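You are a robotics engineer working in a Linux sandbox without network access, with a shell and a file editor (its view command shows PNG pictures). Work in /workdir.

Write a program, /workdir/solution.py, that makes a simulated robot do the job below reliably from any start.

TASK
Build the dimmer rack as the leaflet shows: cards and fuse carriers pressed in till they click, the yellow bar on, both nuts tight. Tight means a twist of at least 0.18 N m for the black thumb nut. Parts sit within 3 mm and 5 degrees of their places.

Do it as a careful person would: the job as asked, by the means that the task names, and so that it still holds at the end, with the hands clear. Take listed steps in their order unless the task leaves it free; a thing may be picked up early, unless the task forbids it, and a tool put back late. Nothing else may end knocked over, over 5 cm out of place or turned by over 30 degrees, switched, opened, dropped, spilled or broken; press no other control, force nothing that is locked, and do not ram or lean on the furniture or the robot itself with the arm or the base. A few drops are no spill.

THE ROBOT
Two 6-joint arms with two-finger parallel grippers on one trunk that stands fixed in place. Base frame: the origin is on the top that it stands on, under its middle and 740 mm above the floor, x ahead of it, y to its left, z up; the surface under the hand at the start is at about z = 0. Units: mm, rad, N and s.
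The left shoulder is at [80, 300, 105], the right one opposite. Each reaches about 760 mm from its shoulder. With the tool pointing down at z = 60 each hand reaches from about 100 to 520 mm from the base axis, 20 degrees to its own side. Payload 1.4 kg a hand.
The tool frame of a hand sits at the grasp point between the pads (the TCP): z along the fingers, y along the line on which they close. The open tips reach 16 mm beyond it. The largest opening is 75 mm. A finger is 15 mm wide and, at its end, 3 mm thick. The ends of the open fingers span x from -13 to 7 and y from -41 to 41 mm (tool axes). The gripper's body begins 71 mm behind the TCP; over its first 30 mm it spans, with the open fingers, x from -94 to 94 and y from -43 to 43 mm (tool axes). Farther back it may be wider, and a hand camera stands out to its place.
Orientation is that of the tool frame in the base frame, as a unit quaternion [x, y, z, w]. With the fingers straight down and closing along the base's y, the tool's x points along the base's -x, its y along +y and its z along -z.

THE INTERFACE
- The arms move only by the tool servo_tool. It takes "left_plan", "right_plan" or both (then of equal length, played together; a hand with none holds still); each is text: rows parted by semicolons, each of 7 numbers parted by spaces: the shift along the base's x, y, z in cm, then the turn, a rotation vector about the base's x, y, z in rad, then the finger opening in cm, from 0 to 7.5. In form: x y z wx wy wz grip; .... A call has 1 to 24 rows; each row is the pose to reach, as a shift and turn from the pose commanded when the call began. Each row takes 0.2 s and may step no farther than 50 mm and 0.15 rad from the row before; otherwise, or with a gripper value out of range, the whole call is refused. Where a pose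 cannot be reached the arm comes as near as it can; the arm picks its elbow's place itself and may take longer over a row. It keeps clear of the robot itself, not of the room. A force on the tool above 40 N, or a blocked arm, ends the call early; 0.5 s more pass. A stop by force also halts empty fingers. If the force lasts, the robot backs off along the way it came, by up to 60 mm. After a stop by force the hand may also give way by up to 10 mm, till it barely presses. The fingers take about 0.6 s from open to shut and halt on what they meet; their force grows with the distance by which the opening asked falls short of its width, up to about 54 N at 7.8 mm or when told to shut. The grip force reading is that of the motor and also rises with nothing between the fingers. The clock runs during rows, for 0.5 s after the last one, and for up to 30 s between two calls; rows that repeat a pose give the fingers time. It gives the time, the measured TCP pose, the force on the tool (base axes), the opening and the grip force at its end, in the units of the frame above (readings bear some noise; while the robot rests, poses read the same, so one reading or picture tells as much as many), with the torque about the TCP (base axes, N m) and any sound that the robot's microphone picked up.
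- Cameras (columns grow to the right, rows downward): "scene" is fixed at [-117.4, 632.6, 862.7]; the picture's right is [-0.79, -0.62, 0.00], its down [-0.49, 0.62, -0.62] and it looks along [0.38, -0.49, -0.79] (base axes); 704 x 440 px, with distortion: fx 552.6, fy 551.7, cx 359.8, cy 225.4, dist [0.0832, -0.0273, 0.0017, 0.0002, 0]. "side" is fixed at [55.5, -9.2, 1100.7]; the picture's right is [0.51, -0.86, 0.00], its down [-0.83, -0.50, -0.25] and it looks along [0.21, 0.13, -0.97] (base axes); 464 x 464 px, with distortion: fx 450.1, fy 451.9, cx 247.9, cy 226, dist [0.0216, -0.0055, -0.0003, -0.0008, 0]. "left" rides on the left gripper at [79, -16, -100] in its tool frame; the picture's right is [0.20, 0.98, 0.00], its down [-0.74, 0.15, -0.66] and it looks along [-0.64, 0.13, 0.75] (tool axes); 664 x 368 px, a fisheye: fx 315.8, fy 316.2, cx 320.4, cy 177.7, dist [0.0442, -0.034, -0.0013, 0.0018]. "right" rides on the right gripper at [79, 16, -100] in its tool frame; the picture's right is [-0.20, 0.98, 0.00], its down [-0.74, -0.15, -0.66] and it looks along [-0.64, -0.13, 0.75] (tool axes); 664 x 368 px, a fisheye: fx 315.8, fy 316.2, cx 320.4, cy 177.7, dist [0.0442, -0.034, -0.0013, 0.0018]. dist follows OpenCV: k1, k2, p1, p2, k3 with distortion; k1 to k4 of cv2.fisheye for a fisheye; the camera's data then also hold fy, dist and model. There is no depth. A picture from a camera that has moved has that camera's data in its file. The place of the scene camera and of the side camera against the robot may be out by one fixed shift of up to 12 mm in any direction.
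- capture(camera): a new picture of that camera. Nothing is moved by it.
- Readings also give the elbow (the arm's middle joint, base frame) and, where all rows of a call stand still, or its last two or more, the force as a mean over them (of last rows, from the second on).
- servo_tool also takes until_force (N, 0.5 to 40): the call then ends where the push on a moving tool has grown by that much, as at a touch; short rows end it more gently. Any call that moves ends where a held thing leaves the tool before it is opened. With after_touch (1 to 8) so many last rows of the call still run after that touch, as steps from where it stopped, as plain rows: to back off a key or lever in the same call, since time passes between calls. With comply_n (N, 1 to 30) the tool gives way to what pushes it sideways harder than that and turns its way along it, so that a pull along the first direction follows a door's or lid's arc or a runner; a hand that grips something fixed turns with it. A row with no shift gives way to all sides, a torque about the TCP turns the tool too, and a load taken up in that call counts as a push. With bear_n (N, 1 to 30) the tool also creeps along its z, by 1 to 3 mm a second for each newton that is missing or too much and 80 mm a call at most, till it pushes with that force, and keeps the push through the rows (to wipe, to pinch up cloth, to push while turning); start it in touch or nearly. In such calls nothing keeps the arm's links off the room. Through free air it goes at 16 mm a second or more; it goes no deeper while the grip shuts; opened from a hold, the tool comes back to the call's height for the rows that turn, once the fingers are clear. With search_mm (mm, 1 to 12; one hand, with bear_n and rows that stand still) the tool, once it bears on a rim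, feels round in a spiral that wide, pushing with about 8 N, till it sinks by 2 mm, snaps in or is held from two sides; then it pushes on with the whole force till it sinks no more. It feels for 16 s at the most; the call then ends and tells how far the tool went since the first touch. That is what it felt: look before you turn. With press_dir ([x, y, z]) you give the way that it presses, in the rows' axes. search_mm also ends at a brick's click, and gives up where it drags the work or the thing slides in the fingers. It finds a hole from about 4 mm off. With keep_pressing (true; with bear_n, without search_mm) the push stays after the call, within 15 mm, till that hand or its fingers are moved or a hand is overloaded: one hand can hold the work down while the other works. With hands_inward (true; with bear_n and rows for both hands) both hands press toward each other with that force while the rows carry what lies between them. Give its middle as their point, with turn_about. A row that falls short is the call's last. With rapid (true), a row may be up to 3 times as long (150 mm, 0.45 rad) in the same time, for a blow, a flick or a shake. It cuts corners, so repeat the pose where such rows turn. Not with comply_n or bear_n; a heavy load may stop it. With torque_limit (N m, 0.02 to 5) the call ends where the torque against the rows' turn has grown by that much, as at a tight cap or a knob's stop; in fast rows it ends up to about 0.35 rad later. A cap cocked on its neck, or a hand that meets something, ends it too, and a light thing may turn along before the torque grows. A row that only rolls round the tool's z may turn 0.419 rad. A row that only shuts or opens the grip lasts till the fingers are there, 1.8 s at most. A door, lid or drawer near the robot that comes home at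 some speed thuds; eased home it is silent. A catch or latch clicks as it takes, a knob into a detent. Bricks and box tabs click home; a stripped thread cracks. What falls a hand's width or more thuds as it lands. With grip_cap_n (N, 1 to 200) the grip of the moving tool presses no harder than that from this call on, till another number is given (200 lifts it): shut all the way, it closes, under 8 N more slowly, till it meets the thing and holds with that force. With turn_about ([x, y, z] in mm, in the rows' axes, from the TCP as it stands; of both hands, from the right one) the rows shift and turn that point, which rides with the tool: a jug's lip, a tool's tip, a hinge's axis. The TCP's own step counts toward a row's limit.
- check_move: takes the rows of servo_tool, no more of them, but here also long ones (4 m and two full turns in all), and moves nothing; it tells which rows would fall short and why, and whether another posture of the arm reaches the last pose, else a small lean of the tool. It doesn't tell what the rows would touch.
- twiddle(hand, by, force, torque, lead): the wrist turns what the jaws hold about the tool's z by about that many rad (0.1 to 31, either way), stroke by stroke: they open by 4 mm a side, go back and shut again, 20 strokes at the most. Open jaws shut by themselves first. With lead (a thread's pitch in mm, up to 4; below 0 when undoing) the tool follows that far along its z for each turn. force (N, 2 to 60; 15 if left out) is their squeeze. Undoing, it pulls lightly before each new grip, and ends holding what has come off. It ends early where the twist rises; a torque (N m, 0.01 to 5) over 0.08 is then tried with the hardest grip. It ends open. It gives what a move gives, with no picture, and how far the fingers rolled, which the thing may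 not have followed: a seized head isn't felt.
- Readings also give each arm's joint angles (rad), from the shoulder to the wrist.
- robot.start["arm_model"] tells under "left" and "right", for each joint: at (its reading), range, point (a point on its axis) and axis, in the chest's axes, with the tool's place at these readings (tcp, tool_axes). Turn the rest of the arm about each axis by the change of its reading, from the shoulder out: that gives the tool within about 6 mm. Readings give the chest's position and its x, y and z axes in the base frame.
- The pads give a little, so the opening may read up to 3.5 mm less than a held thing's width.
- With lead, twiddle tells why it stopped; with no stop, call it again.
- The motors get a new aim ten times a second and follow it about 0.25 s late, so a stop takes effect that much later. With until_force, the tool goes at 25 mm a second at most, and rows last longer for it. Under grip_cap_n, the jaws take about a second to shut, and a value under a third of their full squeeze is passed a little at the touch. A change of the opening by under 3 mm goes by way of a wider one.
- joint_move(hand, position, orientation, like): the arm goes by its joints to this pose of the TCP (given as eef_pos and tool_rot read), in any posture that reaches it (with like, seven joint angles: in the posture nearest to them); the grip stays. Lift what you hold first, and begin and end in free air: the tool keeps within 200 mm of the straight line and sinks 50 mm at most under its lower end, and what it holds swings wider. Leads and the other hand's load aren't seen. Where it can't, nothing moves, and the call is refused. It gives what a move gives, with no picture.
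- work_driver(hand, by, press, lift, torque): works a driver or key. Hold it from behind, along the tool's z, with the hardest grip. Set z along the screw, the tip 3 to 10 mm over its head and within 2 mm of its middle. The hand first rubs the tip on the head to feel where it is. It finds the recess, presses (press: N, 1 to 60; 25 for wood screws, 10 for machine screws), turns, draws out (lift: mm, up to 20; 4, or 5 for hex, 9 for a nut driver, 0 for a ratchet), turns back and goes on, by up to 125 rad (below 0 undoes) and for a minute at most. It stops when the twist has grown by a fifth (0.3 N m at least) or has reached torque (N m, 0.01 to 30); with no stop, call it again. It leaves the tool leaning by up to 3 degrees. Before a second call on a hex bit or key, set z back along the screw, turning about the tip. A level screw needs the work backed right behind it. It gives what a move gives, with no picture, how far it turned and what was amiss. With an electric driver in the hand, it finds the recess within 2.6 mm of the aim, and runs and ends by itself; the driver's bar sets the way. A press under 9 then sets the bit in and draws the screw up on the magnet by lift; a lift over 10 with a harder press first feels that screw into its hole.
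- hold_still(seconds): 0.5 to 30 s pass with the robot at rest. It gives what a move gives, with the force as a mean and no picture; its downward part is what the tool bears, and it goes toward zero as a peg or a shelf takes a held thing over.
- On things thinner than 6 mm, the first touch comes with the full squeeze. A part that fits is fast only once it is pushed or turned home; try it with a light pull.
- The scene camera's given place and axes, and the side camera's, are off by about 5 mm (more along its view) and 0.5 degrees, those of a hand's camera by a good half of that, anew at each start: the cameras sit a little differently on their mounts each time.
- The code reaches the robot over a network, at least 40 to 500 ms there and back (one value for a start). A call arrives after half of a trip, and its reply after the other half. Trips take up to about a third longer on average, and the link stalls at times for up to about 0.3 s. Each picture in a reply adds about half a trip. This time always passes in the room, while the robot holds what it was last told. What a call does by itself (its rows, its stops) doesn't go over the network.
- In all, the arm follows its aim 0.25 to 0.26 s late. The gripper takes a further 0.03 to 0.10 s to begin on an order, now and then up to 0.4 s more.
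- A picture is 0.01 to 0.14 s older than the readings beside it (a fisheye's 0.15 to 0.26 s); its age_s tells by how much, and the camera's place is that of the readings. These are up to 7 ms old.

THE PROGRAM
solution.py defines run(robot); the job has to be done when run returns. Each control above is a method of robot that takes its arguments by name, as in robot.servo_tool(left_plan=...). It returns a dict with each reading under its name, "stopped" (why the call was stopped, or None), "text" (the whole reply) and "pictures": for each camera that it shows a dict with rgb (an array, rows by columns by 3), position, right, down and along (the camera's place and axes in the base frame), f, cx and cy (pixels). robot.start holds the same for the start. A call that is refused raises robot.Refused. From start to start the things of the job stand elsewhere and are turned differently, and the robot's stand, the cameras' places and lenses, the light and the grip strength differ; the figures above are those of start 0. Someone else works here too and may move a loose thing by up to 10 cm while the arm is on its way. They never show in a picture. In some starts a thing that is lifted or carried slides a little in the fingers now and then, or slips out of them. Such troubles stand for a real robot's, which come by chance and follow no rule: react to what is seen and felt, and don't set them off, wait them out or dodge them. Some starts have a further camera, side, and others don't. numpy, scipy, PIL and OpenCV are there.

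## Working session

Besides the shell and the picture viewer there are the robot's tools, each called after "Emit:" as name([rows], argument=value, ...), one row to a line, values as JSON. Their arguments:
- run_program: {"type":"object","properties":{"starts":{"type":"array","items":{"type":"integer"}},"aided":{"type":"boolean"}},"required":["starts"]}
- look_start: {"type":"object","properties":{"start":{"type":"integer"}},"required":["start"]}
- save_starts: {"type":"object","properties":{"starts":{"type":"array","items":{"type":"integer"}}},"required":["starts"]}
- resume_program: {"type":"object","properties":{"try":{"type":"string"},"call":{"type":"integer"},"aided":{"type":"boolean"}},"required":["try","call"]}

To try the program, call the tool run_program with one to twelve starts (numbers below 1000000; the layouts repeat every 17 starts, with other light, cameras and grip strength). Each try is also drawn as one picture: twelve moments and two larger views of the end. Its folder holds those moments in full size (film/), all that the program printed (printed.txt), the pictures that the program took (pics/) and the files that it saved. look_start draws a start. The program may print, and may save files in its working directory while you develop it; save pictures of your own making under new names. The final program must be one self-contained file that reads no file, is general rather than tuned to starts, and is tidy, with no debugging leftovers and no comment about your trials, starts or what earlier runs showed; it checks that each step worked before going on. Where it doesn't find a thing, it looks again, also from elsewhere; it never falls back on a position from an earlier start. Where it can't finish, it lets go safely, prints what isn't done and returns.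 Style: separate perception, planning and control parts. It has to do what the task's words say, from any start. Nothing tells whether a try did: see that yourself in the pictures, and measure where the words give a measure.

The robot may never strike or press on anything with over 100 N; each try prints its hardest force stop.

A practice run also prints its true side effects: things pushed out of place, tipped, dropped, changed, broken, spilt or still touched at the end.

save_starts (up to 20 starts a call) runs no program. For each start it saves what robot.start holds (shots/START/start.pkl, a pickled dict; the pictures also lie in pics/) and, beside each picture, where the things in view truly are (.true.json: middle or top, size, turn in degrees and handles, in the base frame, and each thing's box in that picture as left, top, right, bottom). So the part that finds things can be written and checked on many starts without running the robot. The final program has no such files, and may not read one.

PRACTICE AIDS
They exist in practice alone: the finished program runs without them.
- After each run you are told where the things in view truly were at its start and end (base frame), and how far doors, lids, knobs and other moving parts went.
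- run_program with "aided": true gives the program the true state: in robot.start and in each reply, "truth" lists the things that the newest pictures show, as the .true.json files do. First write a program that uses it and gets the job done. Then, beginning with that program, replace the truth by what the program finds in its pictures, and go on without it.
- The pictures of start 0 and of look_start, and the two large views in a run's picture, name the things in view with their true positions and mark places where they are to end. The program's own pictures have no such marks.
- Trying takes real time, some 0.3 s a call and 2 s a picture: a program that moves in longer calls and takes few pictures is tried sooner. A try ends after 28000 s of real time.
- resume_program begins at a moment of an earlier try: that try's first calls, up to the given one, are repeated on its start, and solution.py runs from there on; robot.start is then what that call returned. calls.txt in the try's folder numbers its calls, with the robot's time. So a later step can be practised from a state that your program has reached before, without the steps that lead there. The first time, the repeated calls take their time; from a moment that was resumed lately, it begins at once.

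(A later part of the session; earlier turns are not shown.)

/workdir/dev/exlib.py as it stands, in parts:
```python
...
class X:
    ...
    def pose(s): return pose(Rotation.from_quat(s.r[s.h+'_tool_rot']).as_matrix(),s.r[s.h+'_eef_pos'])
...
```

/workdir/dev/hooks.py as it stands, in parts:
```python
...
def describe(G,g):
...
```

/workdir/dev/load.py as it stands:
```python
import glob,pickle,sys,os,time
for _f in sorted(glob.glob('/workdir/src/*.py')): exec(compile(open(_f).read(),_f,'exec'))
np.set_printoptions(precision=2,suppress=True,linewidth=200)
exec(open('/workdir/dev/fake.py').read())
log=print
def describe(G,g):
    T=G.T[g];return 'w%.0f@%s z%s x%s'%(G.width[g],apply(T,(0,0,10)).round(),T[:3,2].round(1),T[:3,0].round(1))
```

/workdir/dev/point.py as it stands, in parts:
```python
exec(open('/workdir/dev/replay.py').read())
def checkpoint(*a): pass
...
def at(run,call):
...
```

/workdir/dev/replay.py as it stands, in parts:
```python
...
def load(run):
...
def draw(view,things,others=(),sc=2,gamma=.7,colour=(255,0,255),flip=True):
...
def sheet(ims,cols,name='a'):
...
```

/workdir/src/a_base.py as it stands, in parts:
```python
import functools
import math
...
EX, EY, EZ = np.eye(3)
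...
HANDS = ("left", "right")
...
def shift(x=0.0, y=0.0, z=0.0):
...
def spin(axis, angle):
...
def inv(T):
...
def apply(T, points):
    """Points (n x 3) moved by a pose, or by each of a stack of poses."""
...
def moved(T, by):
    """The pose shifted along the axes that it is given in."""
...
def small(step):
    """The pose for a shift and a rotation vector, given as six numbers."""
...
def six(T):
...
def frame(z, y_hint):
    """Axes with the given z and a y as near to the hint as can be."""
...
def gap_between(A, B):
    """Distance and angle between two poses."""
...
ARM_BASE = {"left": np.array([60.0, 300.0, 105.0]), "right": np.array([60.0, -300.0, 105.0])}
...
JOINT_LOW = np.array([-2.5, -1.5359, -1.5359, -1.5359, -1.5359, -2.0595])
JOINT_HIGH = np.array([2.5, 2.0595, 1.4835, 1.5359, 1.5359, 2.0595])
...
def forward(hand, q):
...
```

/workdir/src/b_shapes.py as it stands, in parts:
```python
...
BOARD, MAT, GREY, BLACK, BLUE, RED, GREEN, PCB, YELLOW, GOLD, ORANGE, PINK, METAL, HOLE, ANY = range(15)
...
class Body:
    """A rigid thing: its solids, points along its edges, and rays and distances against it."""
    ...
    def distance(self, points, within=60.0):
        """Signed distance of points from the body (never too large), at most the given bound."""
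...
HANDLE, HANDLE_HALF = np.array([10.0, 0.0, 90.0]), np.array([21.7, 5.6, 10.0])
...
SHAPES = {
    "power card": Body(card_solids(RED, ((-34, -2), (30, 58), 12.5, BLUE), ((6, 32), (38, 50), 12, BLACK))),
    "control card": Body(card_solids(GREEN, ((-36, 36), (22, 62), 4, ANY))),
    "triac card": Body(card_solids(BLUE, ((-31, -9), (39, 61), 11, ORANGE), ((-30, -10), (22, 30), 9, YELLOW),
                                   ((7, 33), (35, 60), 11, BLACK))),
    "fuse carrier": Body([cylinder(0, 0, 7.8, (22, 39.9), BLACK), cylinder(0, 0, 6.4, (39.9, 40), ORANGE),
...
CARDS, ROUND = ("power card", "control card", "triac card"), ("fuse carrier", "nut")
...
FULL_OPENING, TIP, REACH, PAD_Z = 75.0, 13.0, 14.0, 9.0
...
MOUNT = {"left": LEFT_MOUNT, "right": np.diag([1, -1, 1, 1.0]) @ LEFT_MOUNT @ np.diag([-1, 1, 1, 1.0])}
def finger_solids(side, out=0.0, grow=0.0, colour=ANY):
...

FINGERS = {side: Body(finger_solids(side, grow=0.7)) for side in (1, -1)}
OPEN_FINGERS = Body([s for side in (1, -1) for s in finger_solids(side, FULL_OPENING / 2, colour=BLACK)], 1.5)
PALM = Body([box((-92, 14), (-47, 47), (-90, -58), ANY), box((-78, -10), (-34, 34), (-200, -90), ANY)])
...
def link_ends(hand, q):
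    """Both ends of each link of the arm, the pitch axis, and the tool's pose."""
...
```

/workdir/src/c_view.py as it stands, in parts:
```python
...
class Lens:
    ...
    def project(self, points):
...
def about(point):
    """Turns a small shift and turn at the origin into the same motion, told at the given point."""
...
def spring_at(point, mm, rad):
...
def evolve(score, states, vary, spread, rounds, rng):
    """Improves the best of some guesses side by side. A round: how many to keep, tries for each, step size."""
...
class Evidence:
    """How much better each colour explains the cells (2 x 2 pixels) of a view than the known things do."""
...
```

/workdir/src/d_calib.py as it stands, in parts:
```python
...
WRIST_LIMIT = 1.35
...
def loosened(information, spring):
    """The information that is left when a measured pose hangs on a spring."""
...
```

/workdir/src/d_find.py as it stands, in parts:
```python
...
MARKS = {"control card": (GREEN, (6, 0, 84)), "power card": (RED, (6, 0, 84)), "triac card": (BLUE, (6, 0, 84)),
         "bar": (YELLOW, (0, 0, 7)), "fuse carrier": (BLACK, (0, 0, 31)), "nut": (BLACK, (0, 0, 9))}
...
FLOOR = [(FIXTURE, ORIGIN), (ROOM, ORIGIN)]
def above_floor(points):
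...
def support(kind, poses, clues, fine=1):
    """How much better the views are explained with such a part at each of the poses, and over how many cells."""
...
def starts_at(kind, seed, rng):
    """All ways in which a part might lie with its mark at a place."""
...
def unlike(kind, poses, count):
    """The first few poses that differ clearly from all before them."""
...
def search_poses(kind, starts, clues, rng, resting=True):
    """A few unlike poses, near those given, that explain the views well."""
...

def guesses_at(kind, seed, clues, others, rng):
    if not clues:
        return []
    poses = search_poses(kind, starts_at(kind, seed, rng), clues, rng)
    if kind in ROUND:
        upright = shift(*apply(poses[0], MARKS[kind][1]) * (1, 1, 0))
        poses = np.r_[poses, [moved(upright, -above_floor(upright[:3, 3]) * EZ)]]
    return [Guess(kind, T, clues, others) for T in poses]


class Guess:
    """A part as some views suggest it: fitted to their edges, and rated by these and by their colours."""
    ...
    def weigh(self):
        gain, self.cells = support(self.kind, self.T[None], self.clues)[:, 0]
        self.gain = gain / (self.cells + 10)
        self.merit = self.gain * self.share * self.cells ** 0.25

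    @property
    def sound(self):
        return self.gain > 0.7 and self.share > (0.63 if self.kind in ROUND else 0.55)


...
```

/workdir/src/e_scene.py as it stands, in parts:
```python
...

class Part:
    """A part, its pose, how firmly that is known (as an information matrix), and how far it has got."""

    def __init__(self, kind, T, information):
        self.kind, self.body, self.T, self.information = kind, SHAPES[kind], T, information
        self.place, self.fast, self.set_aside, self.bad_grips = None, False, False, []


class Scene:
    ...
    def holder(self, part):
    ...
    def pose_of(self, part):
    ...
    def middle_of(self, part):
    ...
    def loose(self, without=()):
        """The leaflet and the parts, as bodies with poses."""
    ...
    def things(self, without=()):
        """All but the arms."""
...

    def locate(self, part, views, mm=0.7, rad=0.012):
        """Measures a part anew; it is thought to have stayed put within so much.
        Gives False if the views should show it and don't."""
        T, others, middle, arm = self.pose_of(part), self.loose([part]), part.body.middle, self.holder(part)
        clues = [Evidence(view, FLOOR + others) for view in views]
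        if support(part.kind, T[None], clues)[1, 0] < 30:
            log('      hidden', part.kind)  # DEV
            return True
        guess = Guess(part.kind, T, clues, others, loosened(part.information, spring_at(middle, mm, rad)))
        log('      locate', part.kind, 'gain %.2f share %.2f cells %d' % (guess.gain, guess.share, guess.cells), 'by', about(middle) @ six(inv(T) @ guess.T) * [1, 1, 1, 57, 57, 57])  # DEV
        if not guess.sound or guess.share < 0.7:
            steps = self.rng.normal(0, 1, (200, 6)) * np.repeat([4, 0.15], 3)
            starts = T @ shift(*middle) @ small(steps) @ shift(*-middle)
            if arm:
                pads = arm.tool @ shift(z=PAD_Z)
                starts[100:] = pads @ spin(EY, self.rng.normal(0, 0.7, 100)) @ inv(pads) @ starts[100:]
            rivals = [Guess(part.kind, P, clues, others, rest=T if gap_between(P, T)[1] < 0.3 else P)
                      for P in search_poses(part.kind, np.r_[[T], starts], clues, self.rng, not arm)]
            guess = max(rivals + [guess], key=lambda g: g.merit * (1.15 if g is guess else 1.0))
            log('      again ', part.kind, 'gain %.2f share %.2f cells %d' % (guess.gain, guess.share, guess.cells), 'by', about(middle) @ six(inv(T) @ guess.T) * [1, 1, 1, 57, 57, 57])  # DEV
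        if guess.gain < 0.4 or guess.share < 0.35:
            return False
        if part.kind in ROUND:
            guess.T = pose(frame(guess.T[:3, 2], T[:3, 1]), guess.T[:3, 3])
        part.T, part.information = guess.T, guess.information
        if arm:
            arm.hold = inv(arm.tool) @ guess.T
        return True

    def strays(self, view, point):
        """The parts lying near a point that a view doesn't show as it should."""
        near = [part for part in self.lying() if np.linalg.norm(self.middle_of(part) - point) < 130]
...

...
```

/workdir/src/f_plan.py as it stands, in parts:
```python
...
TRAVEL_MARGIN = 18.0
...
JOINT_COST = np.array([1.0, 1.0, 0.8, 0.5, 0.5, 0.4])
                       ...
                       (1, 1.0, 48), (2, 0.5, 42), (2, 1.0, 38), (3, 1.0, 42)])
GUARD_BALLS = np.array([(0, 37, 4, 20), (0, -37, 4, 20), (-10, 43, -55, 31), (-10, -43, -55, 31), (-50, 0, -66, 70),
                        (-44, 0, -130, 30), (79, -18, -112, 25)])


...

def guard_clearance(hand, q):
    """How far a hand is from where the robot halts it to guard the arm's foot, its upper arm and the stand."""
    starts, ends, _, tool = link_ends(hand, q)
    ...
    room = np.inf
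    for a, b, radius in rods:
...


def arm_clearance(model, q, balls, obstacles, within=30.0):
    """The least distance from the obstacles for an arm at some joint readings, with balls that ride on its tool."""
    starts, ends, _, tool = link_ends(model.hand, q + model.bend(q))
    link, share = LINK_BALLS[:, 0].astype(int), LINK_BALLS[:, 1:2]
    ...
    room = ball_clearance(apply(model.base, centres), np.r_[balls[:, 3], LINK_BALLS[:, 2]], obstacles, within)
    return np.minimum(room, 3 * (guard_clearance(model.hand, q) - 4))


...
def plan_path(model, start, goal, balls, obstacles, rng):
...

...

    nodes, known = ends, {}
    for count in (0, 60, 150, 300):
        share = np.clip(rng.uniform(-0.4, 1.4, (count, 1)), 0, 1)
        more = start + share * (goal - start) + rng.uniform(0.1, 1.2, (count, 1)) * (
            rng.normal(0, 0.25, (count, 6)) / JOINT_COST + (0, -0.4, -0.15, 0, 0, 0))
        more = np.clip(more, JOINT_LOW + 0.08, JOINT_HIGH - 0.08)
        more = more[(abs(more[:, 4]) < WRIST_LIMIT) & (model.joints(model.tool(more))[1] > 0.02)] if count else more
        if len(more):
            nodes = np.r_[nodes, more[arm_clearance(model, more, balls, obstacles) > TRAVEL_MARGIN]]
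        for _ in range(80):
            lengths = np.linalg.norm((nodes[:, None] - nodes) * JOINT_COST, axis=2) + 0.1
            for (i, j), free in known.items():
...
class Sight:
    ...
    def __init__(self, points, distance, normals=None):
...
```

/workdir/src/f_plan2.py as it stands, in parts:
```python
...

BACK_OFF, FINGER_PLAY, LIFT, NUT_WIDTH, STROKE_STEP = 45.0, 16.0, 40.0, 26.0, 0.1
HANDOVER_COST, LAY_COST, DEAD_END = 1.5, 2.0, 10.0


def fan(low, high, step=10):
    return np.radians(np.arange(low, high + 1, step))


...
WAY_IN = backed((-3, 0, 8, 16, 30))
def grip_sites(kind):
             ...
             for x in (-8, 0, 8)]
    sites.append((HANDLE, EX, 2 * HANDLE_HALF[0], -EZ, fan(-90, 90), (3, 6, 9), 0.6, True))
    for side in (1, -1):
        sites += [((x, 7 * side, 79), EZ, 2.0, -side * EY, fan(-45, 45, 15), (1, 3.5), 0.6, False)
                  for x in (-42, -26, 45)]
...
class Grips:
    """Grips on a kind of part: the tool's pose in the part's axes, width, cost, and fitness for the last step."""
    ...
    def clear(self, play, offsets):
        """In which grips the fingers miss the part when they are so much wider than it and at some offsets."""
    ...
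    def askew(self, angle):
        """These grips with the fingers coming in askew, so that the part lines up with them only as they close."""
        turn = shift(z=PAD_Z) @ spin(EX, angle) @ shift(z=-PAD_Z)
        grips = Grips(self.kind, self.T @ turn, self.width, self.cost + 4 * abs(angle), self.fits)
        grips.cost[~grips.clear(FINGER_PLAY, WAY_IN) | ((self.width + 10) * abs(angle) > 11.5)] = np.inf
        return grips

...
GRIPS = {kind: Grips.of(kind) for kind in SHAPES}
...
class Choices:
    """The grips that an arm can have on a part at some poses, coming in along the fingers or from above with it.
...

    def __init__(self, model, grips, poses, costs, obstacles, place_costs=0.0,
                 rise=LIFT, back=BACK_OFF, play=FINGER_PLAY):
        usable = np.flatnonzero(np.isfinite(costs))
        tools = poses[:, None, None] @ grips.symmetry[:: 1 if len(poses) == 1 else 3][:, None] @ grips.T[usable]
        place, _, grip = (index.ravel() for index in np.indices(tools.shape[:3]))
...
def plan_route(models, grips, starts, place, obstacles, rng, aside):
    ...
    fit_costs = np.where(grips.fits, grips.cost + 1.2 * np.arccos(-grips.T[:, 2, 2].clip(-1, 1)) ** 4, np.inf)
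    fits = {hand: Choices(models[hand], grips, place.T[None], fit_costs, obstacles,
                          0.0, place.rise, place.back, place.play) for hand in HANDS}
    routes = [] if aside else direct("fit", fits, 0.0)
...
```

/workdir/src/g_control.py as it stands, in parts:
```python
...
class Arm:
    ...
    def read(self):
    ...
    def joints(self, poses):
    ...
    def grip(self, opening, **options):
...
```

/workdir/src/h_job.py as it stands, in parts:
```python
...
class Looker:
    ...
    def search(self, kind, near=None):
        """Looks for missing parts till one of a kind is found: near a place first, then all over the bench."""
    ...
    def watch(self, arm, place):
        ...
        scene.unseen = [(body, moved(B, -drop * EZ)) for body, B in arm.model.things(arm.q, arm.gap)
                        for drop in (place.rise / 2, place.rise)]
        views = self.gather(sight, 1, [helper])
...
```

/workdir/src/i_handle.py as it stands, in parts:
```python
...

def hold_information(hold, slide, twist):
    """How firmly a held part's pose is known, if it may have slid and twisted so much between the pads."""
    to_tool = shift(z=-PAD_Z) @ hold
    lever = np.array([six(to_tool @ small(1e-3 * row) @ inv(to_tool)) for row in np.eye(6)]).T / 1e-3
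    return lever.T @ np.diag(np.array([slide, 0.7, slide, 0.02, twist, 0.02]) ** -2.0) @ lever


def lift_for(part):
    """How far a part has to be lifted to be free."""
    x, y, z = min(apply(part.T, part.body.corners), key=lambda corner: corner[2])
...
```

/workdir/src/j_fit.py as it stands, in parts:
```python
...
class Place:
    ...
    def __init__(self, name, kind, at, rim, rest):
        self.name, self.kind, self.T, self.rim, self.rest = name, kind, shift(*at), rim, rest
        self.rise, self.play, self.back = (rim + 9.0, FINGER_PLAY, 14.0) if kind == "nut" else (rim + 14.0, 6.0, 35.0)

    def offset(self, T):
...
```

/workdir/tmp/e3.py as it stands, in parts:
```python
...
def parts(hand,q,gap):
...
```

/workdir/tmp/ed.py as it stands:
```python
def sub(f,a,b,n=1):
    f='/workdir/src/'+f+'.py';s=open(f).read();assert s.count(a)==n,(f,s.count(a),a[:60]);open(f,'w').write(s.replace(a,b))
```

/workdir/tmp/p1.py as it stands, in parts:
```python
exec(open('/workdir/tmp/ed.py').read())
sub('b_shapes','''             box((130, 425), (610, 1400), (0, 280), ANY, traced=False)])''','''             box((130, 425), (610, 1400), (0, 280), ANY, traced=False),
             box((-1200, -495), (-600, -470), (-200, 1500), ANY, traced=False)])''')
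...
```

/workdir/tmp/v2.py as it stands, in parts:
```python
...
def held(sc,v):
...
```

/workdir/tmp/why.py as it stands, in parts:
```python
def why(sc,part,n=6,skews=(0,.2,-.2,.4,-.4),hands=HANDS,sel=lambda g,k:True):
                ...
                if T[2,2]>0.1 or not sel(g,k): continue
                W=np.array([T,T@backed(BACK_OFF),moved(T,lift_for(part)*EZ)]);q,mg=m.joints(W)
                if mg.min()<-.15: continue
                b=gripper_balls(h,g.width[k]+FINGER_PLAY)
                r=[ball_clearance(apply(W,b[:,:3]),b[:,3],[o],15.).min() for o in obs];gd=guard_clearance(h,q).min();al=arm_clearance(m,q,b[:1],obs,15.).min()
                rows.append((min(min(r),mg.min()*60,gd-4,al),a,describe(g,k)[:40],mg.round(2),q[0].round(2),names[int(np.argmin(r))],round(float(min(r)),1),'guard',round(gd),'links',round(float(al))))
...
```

```bash
cd /workdir && python3 dev/fits.py 020 | awk '$0 !~ /ent 1 F \[[0-9]+\]  ok/' | grep -v 'nut' | cut -c1-150 | head -30
```

```text
020_start0   c178 rd in slot 2 l w11 lean 29 [0.5, -0.0, -0.9] hov 0 ent 0 F []  card has slid in the fingers
020_start0   c222 rd in slot 4 l w43 lean 45 [0.0, -0.7, -0.7] hov 9 ent 4 F [27, 27, 27, 27]  card in slot 4 doesn't go in
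020_start0   c305 rd in slot 4 l w43 lean 37 [0.0, -0.6, -0.8] hov 7 ent 4 F [27, 27, 0, 27]  card in slot 4 doesn't go in
020_start1   c138 rd in slot 2 l w11 lean 53 [0.8, -0.0, -0.6] hov 6 ent 2 F [20, 16] blk ok
020_start1   c207 rd in slot 4 r w11 lean 61 [0.9, 0.0, -0.5] hov 12 ent 4 F [16, 16, 20, 20] blk card in slot 4 doesn't go in
020_start1   c282 rd in slot 4 r w11 lean 61 [0.9, -0.0, -0.5] hov 3 ent 1 F [20] blk ok
020_start1   c504 the bar r w14 lean 18 [0.0, 0.3, -0.9] hov 6 ent 4 F [7, 7, 7, 7]  the bar doesn't go in
020_start1   c559 the bar r w14 lean 18 [-0.0, 0.3, -0.9] hov 2 ent 2 F [7, 7]  ok
020_start10  c241 rd in slot 1 l w43 lean 61 [0.0, -0.9, -0.5] hov 0 ent 0 F []  no free way for the left arm
020_start10  c589 the bar l w14 lean 18 [0.0, -0.3, -0.9] hov 4 ent 2 F [7, 7]  ok
020_start11  c452 rd in slot 5 r w11 lean 53 [0.8, -0.0, -0.6] hov 3 ent 1 F [20] blk ok
020_start2   c74 rd in slot 3 r w11 lean 61 [0.9, -0.0, -0.5] hov 5 ent 2 F [0, 16]  ok
020_start3   c117 rd in slot 1 r w11 lean 61 [0.9, 0.0, -0.5] hov 6 ent 2 F [24, 16] blk ok
020_start4   c341 se carrier 1 r w16 lean 22 [-0.2, 0.3, -0.9] hov 0 ent 0 F []  fuse carrier has slipped out
020_start5   c118 rd in slot 3 l w11 lean 61 [0.9, 0.0, -0.5] hov 0 ent 0 F []  card has slid in the fingers
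020_start5   c123 rd in slot 3 l w11 lean 61 [0.9, -0.0, -0.5] hov 2 ent 1 F [20] blk ok
020_start5   c156 rd in slot 1 l w11 lean 18 [0.3, 0.0, -0.9] hov 0 ent 0 F []  card has slid in the fingers
020_start5   c271 rd in slot 4 l w43 lean 41 [-0.0, -0.7, -0.8] hov 7 ent 4 F [0, 0, 0, 0]  card in slot 4 doesn't go in
020_start5   c314 rd in slot 4 l w43 lean 37 [-0.0, -0.6, -0.8] hov 4 ent 4 F [27, 27, 27, 27]  card in slot 4 doesn't go in
020_start5   c611 se carrier 3 r w16 lean 67 [0.9, 0.2, -0.4] hov 0 ent 0 F []  rier has slid in the fingers
020_start6   c345 se carrier 1 r w16 lean 20 [-0.2, -0.3, -1.0] hov 0 ent 0 F []  rier has slid in the fingers
020_start6   c350 se carrier 1 r w16 lean 13 [-0.2, -0.1, -1.0] hov 0 ent 0 F []  rier has slid in the fingers
020_start7   c96 rd in slot 3 l w11 lean 61 [0.9, -0.0, -0.5] hov 2 ent 1 F [20] blk ok
020_start7   c318 se carrier 1 r w16 lean 25 [0.4, 0.1, -0.9] hov 7 ent 3 F [0, 0, 12]  ok
020_start7   c412 se carrier 3 r w16 lean 44 [0.6, 0.3, -0.7] hov 0 ent 0 F []  rier has slid in the fingers
020_start8   c341 se carrier 1 r w16 lean 26 [0.4, 0.2, -0.9] hov 7 ent 3 F [0, 0, 12]  ok
020_start8   c437 se carrier 2 l w16 lean 16 [0.2, -0.2, -1.0] hov 0 ent 0 F []  rier has slid in the fingers
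```

```bash
cd /workdir && cat > tmp/p2.py <<'E'
exec(open('/workdir/tmp/ed.py').read())
sub('f_plan','''GUARD_BALLS = np.array([(0, 37, 4, 20), (0, -37, 4, 20), (-10, 43, -55, 31), (-10, -43, -55, 31), (-50, 0, -66, 70),
                        (-44, 0, -130, 30), (79, -18, -112, 25)])
''','')
s=open('/workdir/src/f_plan.py').read();a=s.index('def guard_clearance');b=s.index('def arm_clearance')
s=s[:a]+'''def guard_clearance(hand, q, opening):
    """How far a hand is from where the robot halts it to guard the arms' feet, its upper arm and the stand."""
    starts, ends, _, tool = link_ends(hand, q)
    out = 0.35 * opening
    balls = np.array([(0, 11 + out, 4, 20), (0, -11 - out, 4, 20), (-10, 17 + out, -55, 31), (-10, -17 - out, -55, 31),
                      (-50, 0, -66, 70), (-44, 0, -130, 30), (*MOUNT[hand][:2, 3], -112, 25)])
    centres = np.concatenate([apply(tool, balls[:, :3]), ends[:, 1:3]], axis=1)
    rods = [(starts[:, :1], ends[:, :1], 36), (30 * EX, 400 * EZ - 153 * EX, 25)]
    for base in ARM_BASE.values():
        rods += [(base + (14, -86, -61), base + (14, 86, -61), 16), (base - 29 * EZ, base - 10 * EZ, 48)]
    room = np.inf
    for a, b, radius in rods:
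        share = np.clip(((centres - a) * (b - a)).sum(axis=-1) / ((b - a) ** 2).sum(axis=-1), 0, 1)
        room = np.minimum(room, np.linalg.norm(centres - a - share[..., None] * (b - a), axis=-1) - radius)
    return (room - np.r_[balls[:, 3], 58, 35]).min(axis=1)


'''+s[b:];open('/workdir/src/f_plan.py','w').write(s)
sub('f_plan','''with balls that ride on its tool."""''','''with balls that ride on its tool
    (a fingertip first)."""''')
sub('f_plan','guard_clearance(model.hand, q) - 4))','guard_clearance(model.hand, q, 2 * balls[0, 1]) - 3))')
sub('f_plan','''    nodes, known = ends, {}
    for count in (0, 60, 150, 300):
        share = np.clip(rng.uniform(-0.4, 1.4, (count, 1)), 0, 1)
        more = start + share * (goal - start) + rng.uniform(0.1, 1.2, (count, 1)) * (
            rng.normal(0, 0.25, (count, 6)) / JOINT_COST + (0, -0.4, -0.15, 0, 0, 0))
        more = np.clip(more, JOINT_LOW + 0.08, JOINT_HIGH - 0.08)
        more = more[(abs(more[:, 4]) < WRIST_LIMIT) & (model.joints(model.tool(more))[1] > 0.02)] if count else more
        if len(more):
            nodes = np.r_[nodes, more[arm_clearance(model, more, balls, obstacles) > TRAVEL_MARGIN]]
        for _ in range(80):
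''','''    def stations(count):
        """Free joint readings, some between the ends and drawn back, some just above either end."""
        share = np.clip(rng.uniform(-0.4, 1.4, (count, 1)), 0, 1)
        between = start + share * (goal - start) + rng.uniform(0.1, 1.2, (count, 1)) * (
            rng.normal(0, 0.25, (count, 6)) / JOINT_COST + (0, -0.4, -0.15, 0, 0, 0))
        lifts = rng.uniform(15, 110, (count // 4, 1, 1)) * (EZ + rng.normal(0, 0.4, (count // 4, 2, 3)))
        above = model.joints(moved(end_tools, lifts).reshape(-1, 4, 4))[0]
        q = np.clip(np.r_[between, above], JOINT_LOW + 0.08, JOINT_HIGH - 0.08)
        return q[(model.joints(model.tool(q))[1] > 0.02) & (arm_clearance(model, q, balls, obstacles) > TRAVEL_MARGIN)]

    nodes, known = ends, {}
    for count in (0, 60, 120, 200, 300):
        nodes = np.r_[nodes, stations(count)] if count else nodes
        for _ in range(100):
''')
sub('f_plan2','''BACK_OFF, FINGER_PLAY, LIFT, NUT_WIDTH, STROKE_STEP = 45.0, 16.0, 40.0, 26.0, 0.1
HANDOVER_COST, LAY_COST, DEAD_END = 1.5, 2.0, 10.0
''','''BACK_OFF, FINGER_PLAY, LIFT, NUT_WIDTH, STROKE_STEP = 45.0, 16.0, 40.0, 26.0, 0.1
HANDOVER_COST, LAY_COST, DEAD_END = 1.5, 2.0, 10.0

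# The room that a hand takes at a part: how far it rises with it, and how far it opens and draws back without it.
Leeway = collections.namedtuple("Leeway", "rise play back")
ROOMY, CRAMPED = Leeway(LIFT, FINGER_PLAY, BACK_OFF), Leeway(22.0, 11.0, 26.0)
''')
sub('a_base','import functools','import collections\nimport functools')
sub('f_plan2','''    sites.append((HANDLE, EX, 2 * HANDLE_HALF[0], -EZ, fan(-90, 90), (3, 6, 9), 0.6, True))
''','''    sites.append((HANDLE, EX, 2 * HANDLE_HALF[0], -EZ, fan(-90, 90), (3, 6, 9), 0.6, True))
    sites.append((HANDLE + 7 * EZ, EX, 2 * HANDLE_HALF[0], -EZ, np.r_[fan(-130, -90), fan(90, 130)], (3, 6), 1.0, False))
''')
sub('f_plan2','''        turn = shift(z=PAD_Z) @ spin(EX, angle) @ shift(z=-PAD_Z)
        grips = Grips(self.kind, self.T @ turn, self.width, self.cost + 4 * abs(angle), self.fits)
        grips.cost[~grips.clear(FINGER_PLAY, WAY_IN) | ((self.width + 10) * abs(angle) > 11.5)] = np.inf
''','''        turn = shift(z=PAD_Z) @ spin(EX, angle) @ shift(z=-PAD_Z - 6 * abs(angle))
        grips = Grips(self.kind, self.T @ turn, self.width, self.cost + 4 * abs(angle), self.fits)
        grips.cost[~grips.clear(CRAMPED.play, WAY_IN) | ((self.width + 10) * abs(angle) > 11.5)] = np.inf
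''')
sub('f_plan2','''    def __init__(self, model, grips, poses, costs, obstacles, place_costs=0.0,
                 rise=LIFT, back=BACK_OFF, play=FINGER_PLAY):
        usable = np.flatnonzero(np.isfinite(costs))
''','''    def __init__(self, model, grips, poses, costs, obstacles, place_costs=0.0, leeway=ROOMY):
        usable, (rise, play, back) = np.flatnonzero(np.isfinite(costs)), leeway
''')
sub('f_plan2','''    fits = {hand: Choices(models[hand], grips, place.T[None], fit_costs, obstacles,
                          0.0, place.rise, place.back, place.play) for hand in HANDS}''','''    fits = {hand: Choices(models[hand], grips, place.T[None], fit_costs, obstacles, 0.0, place.leeway) for hand in HANDS}''')
sub('j_fit','''        self.rise, self.play, self.back = (rim + 9.0, FINGER_PLAY, 14.0) if kind == "nut" else (rim + 14.0, 6.0, 35.0)
''','''        self.leeway = Leeway(rim + 9.0, FINGER_PLAY, 14.0) if kind == "nut" else Leeway(rim + 14.0, 6.0, 35.0)
''')
sub('h_job','''for drop in (place.rise / 2, place.rise)]''','''for drop in (place.leeway.rise / 2, place.leeway.rise)]''')
E
python3 tmp/p2.py && sed -i 's/guard_clearance(h,q)/guard_clearance(h,q,g.width[k]+PLAY)/; s/g.width\[k\]+FINGER_PLAY/g.width[k]+PLAY/; s/backed(BACK_OFF)/backed(26.)/; s/lift_for(part)\*EZ/22*EZ/; 1i PLAY=11.' tmp/why.py && cat > tmp/t3.py <<'E'
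exec(open('/workdir/dev/point.py').read());exec(open('/workdir/tmp/why.py').read())
def best(sc,part,obs,skews,lw):
    out=[]
    for h in HANDS:
        for a in skews:
            g=GRIPS[part.kind].askew(a) if lw is CRAMPED else GRIPS[part.kind]
            c=Choices(sc.models[h],g,part.T[None],g.cost,obs,0.0,lw)
            if len(c.cost): out.append((round(c.cost[0],1),h,a,len(c.cost),describe(g,c.grip[0])[:38]))
    return min(out) if out else None
for run in sys.argv[1:]:
    D=pickle.load(open(f'/workdir/runs/{run}/dev.pkl','rb'));job,sc,D=at(run,min(D['points']))
    print(run,len(sc.parts))
    for part in sc.parts:
        obs=sc.things(sc.parts);b=best(sc,part,obs,(0,),ROOMY)
        if b and b[0]<2.5: continue
        print('   ',part.kind,apply(inv(sc.models['left'].stand),sc.middle_of(part)).round(),b,'|',best(sc,part,obs,(0,.2,-.2,.4,-.4),CRAMPED))
E
time python3 tmp/t3.py 020_start{0,1,2,3,4,5,6,7,8,9,10,11} 017_start12 | sed -E 's/np.float64//g' | cut -c1-220
```

```text
020_start0 11
020_start1 11
020_start2 11
020_start3 11
020_start4 11
020_start5 10
020_start6 11
    power card [509. 241.  22.] None | ((2.6), 'left', -0.4, 19, 'w2@[41.  1. 14.] z[-0.7 -0.4  0.7] x[-')
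020_start7 11
020_start8 11
020_start9 11
    control card [ 462. -337.   35.] None | ((2.8), 'right', -0.2, 7, 'w11@[ 1. -0. 90.] z[ 0.9  0.2 -0.3] x[')
020_start10 10
020_start11 11
    control card [ 130. -241.    9.] None | None
017_start12 11
    control card [ 464. -180.   16.] ((2.5), 'right', 0, 1, 'w2@[44. 10. 79.] z[ 0.3 -1.   0. ] x[ ') | ((2.0), 'right', 0, 11, 'w2@[44. 10. 79.] z[ 0.3 -1.   0. ] x[1')
real	0m23.180s
user	0m29.576s
sys	0m1.406s
```

```bash
cd /workdir && cat > tmp/p3.py <<'E'
exec(open('/workdir/tmp/ed.py').read())
# ---- perception
sub('b_shapes','FINGERS = {side: Body(finger_solids(side, grow=0.7)) for side in (1, -1)}','FINGERS = {side: Body(finger_solids(side, grow=0.7)) for side in (1, -1)}')
sub('d_find','''def guesses_at(kind, seed, clues, others, rng):
    if not clues:
        return []
    poses = search_poses(kind, starts_at(kind, seed, rng), clues, rng)
    if kind in ROUND:
        upright = shift(*apply(poses[0], MARKS[kind][1]) * (1, 1, 0))
        poses = np.r_[poses, [moved(upright, -above_floor(upright[:3, 3]) * EZ)]]
''','''def slid_poses(kind, T, pads, across, clues, rng):
    """A few unlike poses into which a held part may have slid or turned between the pads, and that explain
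    the views well. Across the pads it may be out by so much."""
    spread, tied = np.array([4, across, 4, 0.02, 0.12, 0.02]), [1, 3, 5]

    def poses(states):
        return pads @ small(states) @ inv(pads) @ T

    def score(states):
        gain, cells = support(kind, poses(states), clues)
        return gain - 0.04 * cells * ((states / spread)[:, tied] ** 2).sum(axis=1)

    starts = rng.normal(0, 1, (300, 6)) * spread
    starts[120:, 4] = rng.uniform(-math.pi, math.pi, 180)
    rounds = [(24, 12, 0.8), (16, 16, 0.5), (12, 16, 0.3), (12, 16, 0.15)]
    return unlike(kind, poses(evolve(score, starts, np.add, spread, rounds, rng)[0]), 3)


def flipped(kind, T):
    """The pose of a round part turned end for end about its grip, in which it looks much the same."""
    return T @ shift(*MARKS[kind][1]) @ spin(EX, math.pi) @ shift(*np.negative(MARKS[kind][1]))


def guesses_at(kind, seed, clues, others, rng):
    if not clues:
        return []
    poses = search_poses(kind, starts_at(kind, seed, rng), clues, rng)
    if kind in ROUND:
        upright = shift(*apply(poses[0], MARKS[kind][1]) * (1, 1, 0))
        poses = np.r_[poses, [flipped(kind, poses[0]), moved(upright, -above_floor(upright[:3, 3]) * EZ)]]
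''')
sub('d_find','''        self.merit = self.gain * self.share * self.cells ** 0.25

    @property
    def sound(self):
        return self.gain > 0.7 and self.share > (0.63 if self.kind in ROUND else 0.55)
''','''        self.merit = (self.gain + 0.3) * self.share ** 1.5 * self.cells ** 0.25

    @property
    def sound(self):
        """Whether it is good enough to be believed on its own."""
        return self.gain > 0.7 and self.share > (0.63 if self.kind in ROUND else 0.55)

    @property
    def likely(self):
        """Whether it is good enough to be believed where such a part is expected."""
        return self.gain > 0.4 and self.share > 0.35 or self.gain > -0.1 and self.share > 0.6
''')
s=open('/workdir/src/e_scene.py').read();a=s.index('    def locate(');b=s.index('    def strays(')
s=s[:a]+'''    def rivals(self, part, clues, others, mm):
        """Guesses for a part that has been moved a little, or has slid in the hand."""
        T, middle, arm = self.pose_of(part), part.body.middle, self.holder(part)
        if arm:
            poses = slid_poses(part.kind, T, arm.tool @ shift(z=PAD_Z), max(mm, 0.7), clues, self.rng)
            return [Guess(part.kind, P, clues, others, loosened(hold_information(inv(arm.tool) @ P, 3.0, 0.1),
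                                                                spring_at(middle, mm, 0.01))) for P in poses]
        steps = np.r_[np.zeros((1, 6)), self.rng.normal(0, 1, (200, 6)) * np.repeat([4, 0.15], 3)]
        poses = search_poses(part.kind, T @ shift(*middle) @ small(steps) @ shift(*-middle), clues, self.rng)
        return [Guess(part.kind, P, clues, others, rest=T if gap_between(P, T)[1] < 0.3 else P) for P in poses]

    def locate(self, part, views, mm=0.7, rad=0.012):
        """Measures a part anew; it is thought to have stayed put within so much.
        Gives False if the views should show it and don't."""
        T, others, middle, arm = self.pose_of(part), self.loose([part]), part.body.middle, self.holder(part)
        clues = [Evidence(view, FLOOR + others) for view in views]
        if support(part.kind, T[None], clues)[1, 0] < 30:
            log('      hidden', part.kind)  # DEV
            return True
        first = Guess(part.kind, T, clues, others, loosened(part.information, spring_at(middle, mm, rad)),
                      reaches=(9, 6, 4, 2.5, 2)[mm < 2.5:])
        log('      locate', part.kind, 'gain %.2f share %.2f cells %d' % (first.gain, first.share, first.cells), 'by', about(middle) @ six(inv(T) @ first.T) * [1, 1, 1, 57, 57, 57])  # DEV
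        rivals = [] if first.sound and first.share > 0.7 else self.rivals(part, clues, others, mm)
        if part.kind in ROUND and not arm:
            rivals.append(Guess(part.kind, flipped(part.kind, first.T), clues, others))
        guess = max([first] + [rival for rival in rivals if rival.sound or rival.T[:3, 2] @ T[:3, 2] > 0.95],
                    key=lambda guess: guess.merit + 0.2 * abs(guess.merit) * (guess is first))
        guess is first or log('      again ', part.kind, 'gain %.2f share %.2f cells %d' % (guess.gain, guess.share, guess.cells), 'by', about(middle) @ six(inv(T) @ guess.T) * [1, 1, 1, 57, 57, 57])  # DEV
        if not guess.likely:
            return False
        if part.kind in ROUND:
            guess.T = pose(frame(guess.T[:3, 2], T[:3, 1]), guess.T[:3, 3])
        part.T, part.information = guess.T, guess.information
        if arm:
            arm.hold = inv(arm.tool) @ guess.T
        return True

'''+s[b:]
s=s.replace('''class Part:
''','''def hold_information(hold, slide, twist):
    """How firmly a held part's pose is known, if it may have slid and twisted so much between the pads."""
    to_tool = shift(z=-PAD_Z) @ hold
    lever = np.array([six(to_tool @ small(1e-3 * row) @ inv(to_tool)) for row in np.eye(6)]).T / 1e-3
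    return lever.T @ np.diag(np.array([slide, 0.7, slide, 0.02, twist, 0.02]) ** -2.0) @ lever


class Part:
''')
open('/workdir/src/e_scene.py','w').write(s)
s=open('/workdir/src/i_handle.py').read();a=s.index('def hold_information');b=s.index('def lift_for');open('/workdir/src/i_handle.py','w').write(s[:a]+s[b:])
E
python3 tmp/p3.py; cat > dev/relocate.py <<'E'
# relocate.py RUN... : replays the doubtful measurements of a run with the present code
exec(open('/workdir/dev/replay.py').read())
import re
if os.environ.get('BLK'):
    for b in list(FINGERS.values())+[PALM]: b.colours[:]=BLACK
out=[];log=lambda *a:out.append(a)
for run in sys.argv[1:]:
    sc,views,D=load(run);L=open(f'runs/{run}/dev.txt').read().splitlines();lastv=0;seen=set()
    for i,l in enumerate(L):
        m=re.search(r'c(\d+) v(\d+) .*again +(.*?) gain (\S+) share (\S+) cells (\d+) by \[(.*)\]',l)
        if not m or int(m[2]) in seen: continue
        n=int(m[2])-1;seen.add(n+1);kind=m[3];f=re.search(r'gain (\S+) share (\S+) cells (\d+)',L[i-1])
        vs=[views[n]];v=vs[0]
        for k in (1,2):
            u=views[n-k]
            if all(np.allclose(a[1],b[1],atol=.6) for a,b in zip(u.parts,v.parts)) and len(u.parts)==len(v.parts) and not any(' v%d '%(n-k+1) in x and ('locate' in x or 'hidden' in x) for x in L[max(0,i-40):i]): vs.insert(0,u)
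            else: break
        for u in vs: u.camera=u.camera0
        sc.parts=[Part(k,T,spring_at(SHAPES[k].middle,1,.02)) for k,T in v.parts]
        for h,a in sc.arms.items(): a.load=None;a.raw=forward(h,v.stances[h][0]);a.gap=v.stances[h][1]
        cands=[p for p in sc.parts if p.kind==kind];held=None
        for h,a in sc.arms.items():
            for p in cands:
                if p.body.distance(apply(inv(p.T)@a.tool,PAD_Z*EZ)[None])[0]<3 and a.gap<46: held=a;part=p
        if held: held.load=part;held.hold=inv(held.tool)@part.T;part.information=hold_information(held.hold,3,.1)
        else: part=min(cands,key=lambda p:np.linalg.norm(sc.middle_of(p)-sc.arms[v.hand].tool[:3,3]))
        T0=part.T.copy();out.clear()
        args=(.2,.003) if held and v.hand==held.hand else (3,.04) if held else (1,.02)
        ok=sc.locate(part,vs,*args);old=np.array(m[7].split(),float)
        if not out or 'hidden' in out[0][0]: continue
        by=about(part.body.middle)@six(inv(T0)@sc.pose_of(part))*[1,1,1,57,57,57]
        sz=lambda b:'%4.1f/%3.0f'%(np.linalg.norm(b[:3]),np.linalg.norm(b[3:5] if kind in ROUND else b[3:]))
        if max(np.linalg.norm(old[:3]),np.linalg.norm(by[:3]))<3 and ok and float(m[4])>.4 and float(m[5])>.35: continue
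        print(run[9:],'v%d'%n,len(vs),kind[:5],('held' if v.hand==held.hand else 'pass') if held else 'lies','first',f and f[1],f and f[2],'old',m[4],m[5],sz(old),'| new',ok,' '.join(o[2][5:-10].replace('share ','') for o in out),sz(by))
E
time python3 dev/relocate.py 020_start{0,1,2,3,4,5} > tmp/r1.txt & python3 dev/relocate.py 020_start{6,7,8,9,10,11} > tmp/r2.txt; wait; cat tmp/r1.txt tmp/r2.txt
```

```text
0 v22 3 contr lies first -1.25 0.11 old -0.11 0.15 41.2/ 38 | new False -1.25 0.11   0.0/  0
0 v58 2 triac held first 0.76 0.47 old 1.03 0.79  9.1/  3 | new True 0.75 0.47  1.03 0.78   9.1/  3
0 v151 3 fuse  lies first -1.02 0.26 old 1.02 0.47 55.2/104 | new False -1.64 0.20  0.0/  0
0 v155 3 fuse  lies first 0.75 0.29 old 1.30 0.61 26.2/ 74 | new True 0.81 0.35  1.8/  1
0 v156 1 fuse  lies first 1.14 0.62 old 1.14 0.62  0.8/  1 | new True 1.15 0.59 2.01 0.82 89.1/179
0 v157 1 fuse  held first 0.93 0.42 old 1.86 0.48 70.0/161 | new True 0.94 0.43 2.04 0.78 86.7/178
1 v142 1 fuse  held first 1.07 0.62 old 1.07 0.62  1.4/  2 | new True 1.09 0.63 1.22 0.76  5.2/  4
2 v41 1 power held first 0.30 0.52 old 0.36 0.58  1.7/  1 | new True 0.49 0.51  1.4/  1
2 v43 1 power pass first 2.06 0.69 old 2.06 0.69  4.2/  1 | new True 1.62 0.79  3.1/  1
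2 v58 1 triac held first 0.35 0.65 old 0.43 0.63  1.2/  1 | new True 0.38 0.64 0.87 0.57  7.8/  2
2 v60 1 triac held first 0.57 0.80 old 0.57 0.80  1.0/  1 | new False -0.20 0.60  0.0/  0
4 v34 1 power pass first 0.13 0.68 old 0.57 0.42  1.9/  6 | new True 0.13 0.68 0.76 0.56  4.4/  1
4 v55 3 triac lies first -2.12 0.11 old -2.05 0.11 43.8/ 51 | new False -2.13 0.11   0.0/  0
4 v75 1 triac lies first -1.13 0.18 old 1.74 0.57 22.9/ 36 | new True -1.03 0.18 1.55 0.36 18.7/ 18
4 v99 1 fuse  lies first -1.51 0.23 old -0.66 0.16 16.6/ 62 | new False -1.47 0.25  0.0/  0
4 v102 3 fuse  lies first -2.28 0.12 old -2.28 0.12  1.9/  1 | new False -2.28 0.11  0.0/  0
4 v111 3 fuse  lies first -1.91 0.26 old -0.83 0.29 20.3/109 | new False -1.86 0.23  0.0/  0
5 v37 1 contr pass first 1.32 0.36 old 1.32 0.36  0.5/  1 | new True 2.00 0.81  5.5/  1
5 v38 1 contr held first 1.08 0.47 old 1.08 0.47  0.4/  0 | new True 1.26 0.53 2.36 0.72  5.8/  1
5 v182 1 fuse  held first 1.84 0.22 old 1.84 0.22  0.2/  0 | new False 1.84 0.23  0.0/  0
5 v184 2 fuse  pass first 1.21 0.24 old 1.74 0.25 31.1/ 39 | new False 1.16 0.29 1.42 0.29  0.0/  0
5 v187 3 fuse  pass first 1.31 0.27 old 1.59 0.26 17.4/ 54 | new False 1.32 0.29  0.0/  0
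5 v189 1 fuse  held first 0.39 0.45 old 1.12 0.39 63.7/142 | new False 0.07 0.36  0.0/  0
6 v64 3 triac lies first -0.63 0.17 old 2.41 0.90 31.2/ 62 | new True -0.68 0.16  2.41 0.90  31.2/ 62
6 v90 1 triac lies first -1.00 0.11 old 1.20 0.33 13.9/ 32 | new False -1.03 0.11  0.0/  0
6 v93 3 triac lies first 0.98 0.16 old 1.68 0.31 21.3/ 23 | new True 0.72 0.12  2.41 0.91  35.2/ 35
6 v100 1 triac held first 0.25 0.86 old 0.25 0.86  2.4/  1 | new True 0.26 0.84  2.4/  1
6 v116 2 fuse  held first 0.18 0.42 old 0.45 0.39 17.6/  9 | new False 0.19 0.43  0.0/  0
6 v118 2 fuse  lies first 0.04 0.25 old 1.17 0.70 17.2/  6 | new True -0.07 0.29 1.04 0.71 17.3/  8
7 v123 1 fuse  held first 0.98 0.56 old 1.46 0.52 13.4/ 21 | new True 0.99 0.55  0.8/  3
7 v125 2 fuse  lies first -0.51 0.25 old 1.05 0.74 14.9/ 21 | new False -0.55 0.26  0.0/  0
8 v88 1 fuse  lies first -2.31 0.21 old -0.90 0.17 20.0/ 79 | new False -2.32 0.24  0.0/  0
8 v91 3 fuse  lies first -2.14 0.21 old -1.02 0.18 17.3/ 85 | new True 2.18 0.85  0.3/  0
8 v118 1 fuse  held first 0.90 0.69 old 0.90 0.69  0.2/  0 | new True 0.93 0.6 1.09 0.75  7.0/ 17
8 v119 1 fuse  pass first 0.63 0.66 old 1.34 0.36 25.7/ 90 | new True 0.59 0.70  3.8/  1
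8 v122 3 fuse  lies first 0.18 0.19 old 1.34 0.59 30.4/ 86 | new False 0.14 0.20  0.0/  0
8 v123 1 fuse  held first 0.83 0.42 old 1.27 0.33 29.6/ 74 | new True 0.83 0.4  1.2/  1
8 v126 1 fuse  held first 1.01 0.49 old 1.79 0.33  7.2/ 50 | new True 1.25 0.4  0.7/  1
8 v130 1 fuse  held first 1.29 0.58 old 1.32 0.71  5.2/  7 | new True 1.31 0.62  1.3/  2
8 v132 2 fuse  held first 0.64 0.63 old 0.64 0.63  6.4/  4 | new True 0.64 0.64  6.4/  4
8 v144 1 fuse  pass first 0.50 0.44 old 1.17 0.24 26.3/ 65 | new True 0.52 0.55  4.4/  2
8 v149 1 fuse  pass first 0.42 0.52 old 0.60 0.56  4.7/  2 | new True 0.61 0.59  4.6/  1
8 v150 1 fuse  held first 0.37 0.59 old 0.37 0.59  0.4/  0 | new False 0.37 0.59  0.0/  0
8 v152 2 fuse  pass first 1.55 0.64 old 1.55 0.64  3.8/  2 | new True 1.62 0.57  4.2/  1
8 v154 2 fuse  held first 0.60 0.78 old 0.60 0.78  3.2/  1 | new True 0.62 0.74  3.2/  0
9 v21 3 power lies first 0.61 0.20 old 2.43 0.87 39.0/  1 | new True 0.64 0.19  2.43 0.87  39.0/  1
9 v50 1 triac lies first 0.99 0.41 old 2.06 0.41 23.7/ 35 | new True 0.73 0.16  1.57 0.43  20.0/ 18
9 v72 1 triac lies first -2.22 0.12 old 2.38 0.88 42.1/ 39 | new True -2.20 0.10  2.38 0.81  42.2/ 40
10 v144 1 fuse  pass first 0.49 0.57 old 1.14 0.35 17.7/ 52 | new True 0.49 0.62  2.8/  2
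10 v147 3 fuse  lies first 0.07 0.33 old 1.08 0.73 17.0/ 46 | new True 0.05 0.31 1.08 0.74 17.3/ 47
10 v149 1 fuse  pass first 0.52 0.49 old 0.62 0.60  4.6/  4 | new True 0.63 0.57  4.4/  4
10 v152 2 fuse  held first 0.57 0.60 old 0.57 0.60  3.7/  4 | new True 0.58 0.59 0.62 0.65  3.7/  6
real	1m14.804s
user	1m13.376s
sys	0m0.804s
```

```bash
cd /workdir && cat > tmp/v5.py <<'E'
exec(open('/workdir/dev/replay.py').read())
# v5.py WORD HALF RUN:view,view ...   crops round the nearest part of a kind, plain and with outline
ims=[];word=sys.argv[1];half=int(sys.argv[2])
for a in sys.argv[3:]:
    run,nums=a.split(':');sc,views,D=load(run)
    for n in map(int,nums.split(',')):
        v=views[n];v.camera=v.camera0;after=views[min(n+1,len(views)-1)]
        tool=sc.models[v.hand].tool(v.stances[v.hand][0])
        k=min((k for k in range(len(v.parts)) if word in v.parts[k][0]),key=lambda k:np.linalg.norm(apply(v.parts[k][1],SHAPES[v.parts[k][0]].middle)-tool[:3,3]))
        th=[(SHAPES[a],T) for a,T in v.parts];s=150/half
        c=v.lens.project(apply(inv(v.camera),apply(th[k][1],th[k][0].middle)))
        for t in ([],[th[k]]):
            im=draw(v,t,[x for j,x in enumerate(th) if j!=k],sc=s,gamma=.8,flip=False)
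            im=cv2.getRectSubPix(im,(300,300),tuple(float(x) for x in (c+.5)*s))[::-1,::-1].copy();cv2.putText(im,'%s %d %s'%(run[9:],n,v.hand),(5,20),0,.6,(0,255,255),2);ims.append(im)
sheet(ims,6)
E
python3 tmp/v5.py fuse 60 020_start8:150,144,123,126,118,149 020_start6:116 020_start7:123,125 020_start10:144 020_start0:157 020_start5:189
```

```text
(no output)
```

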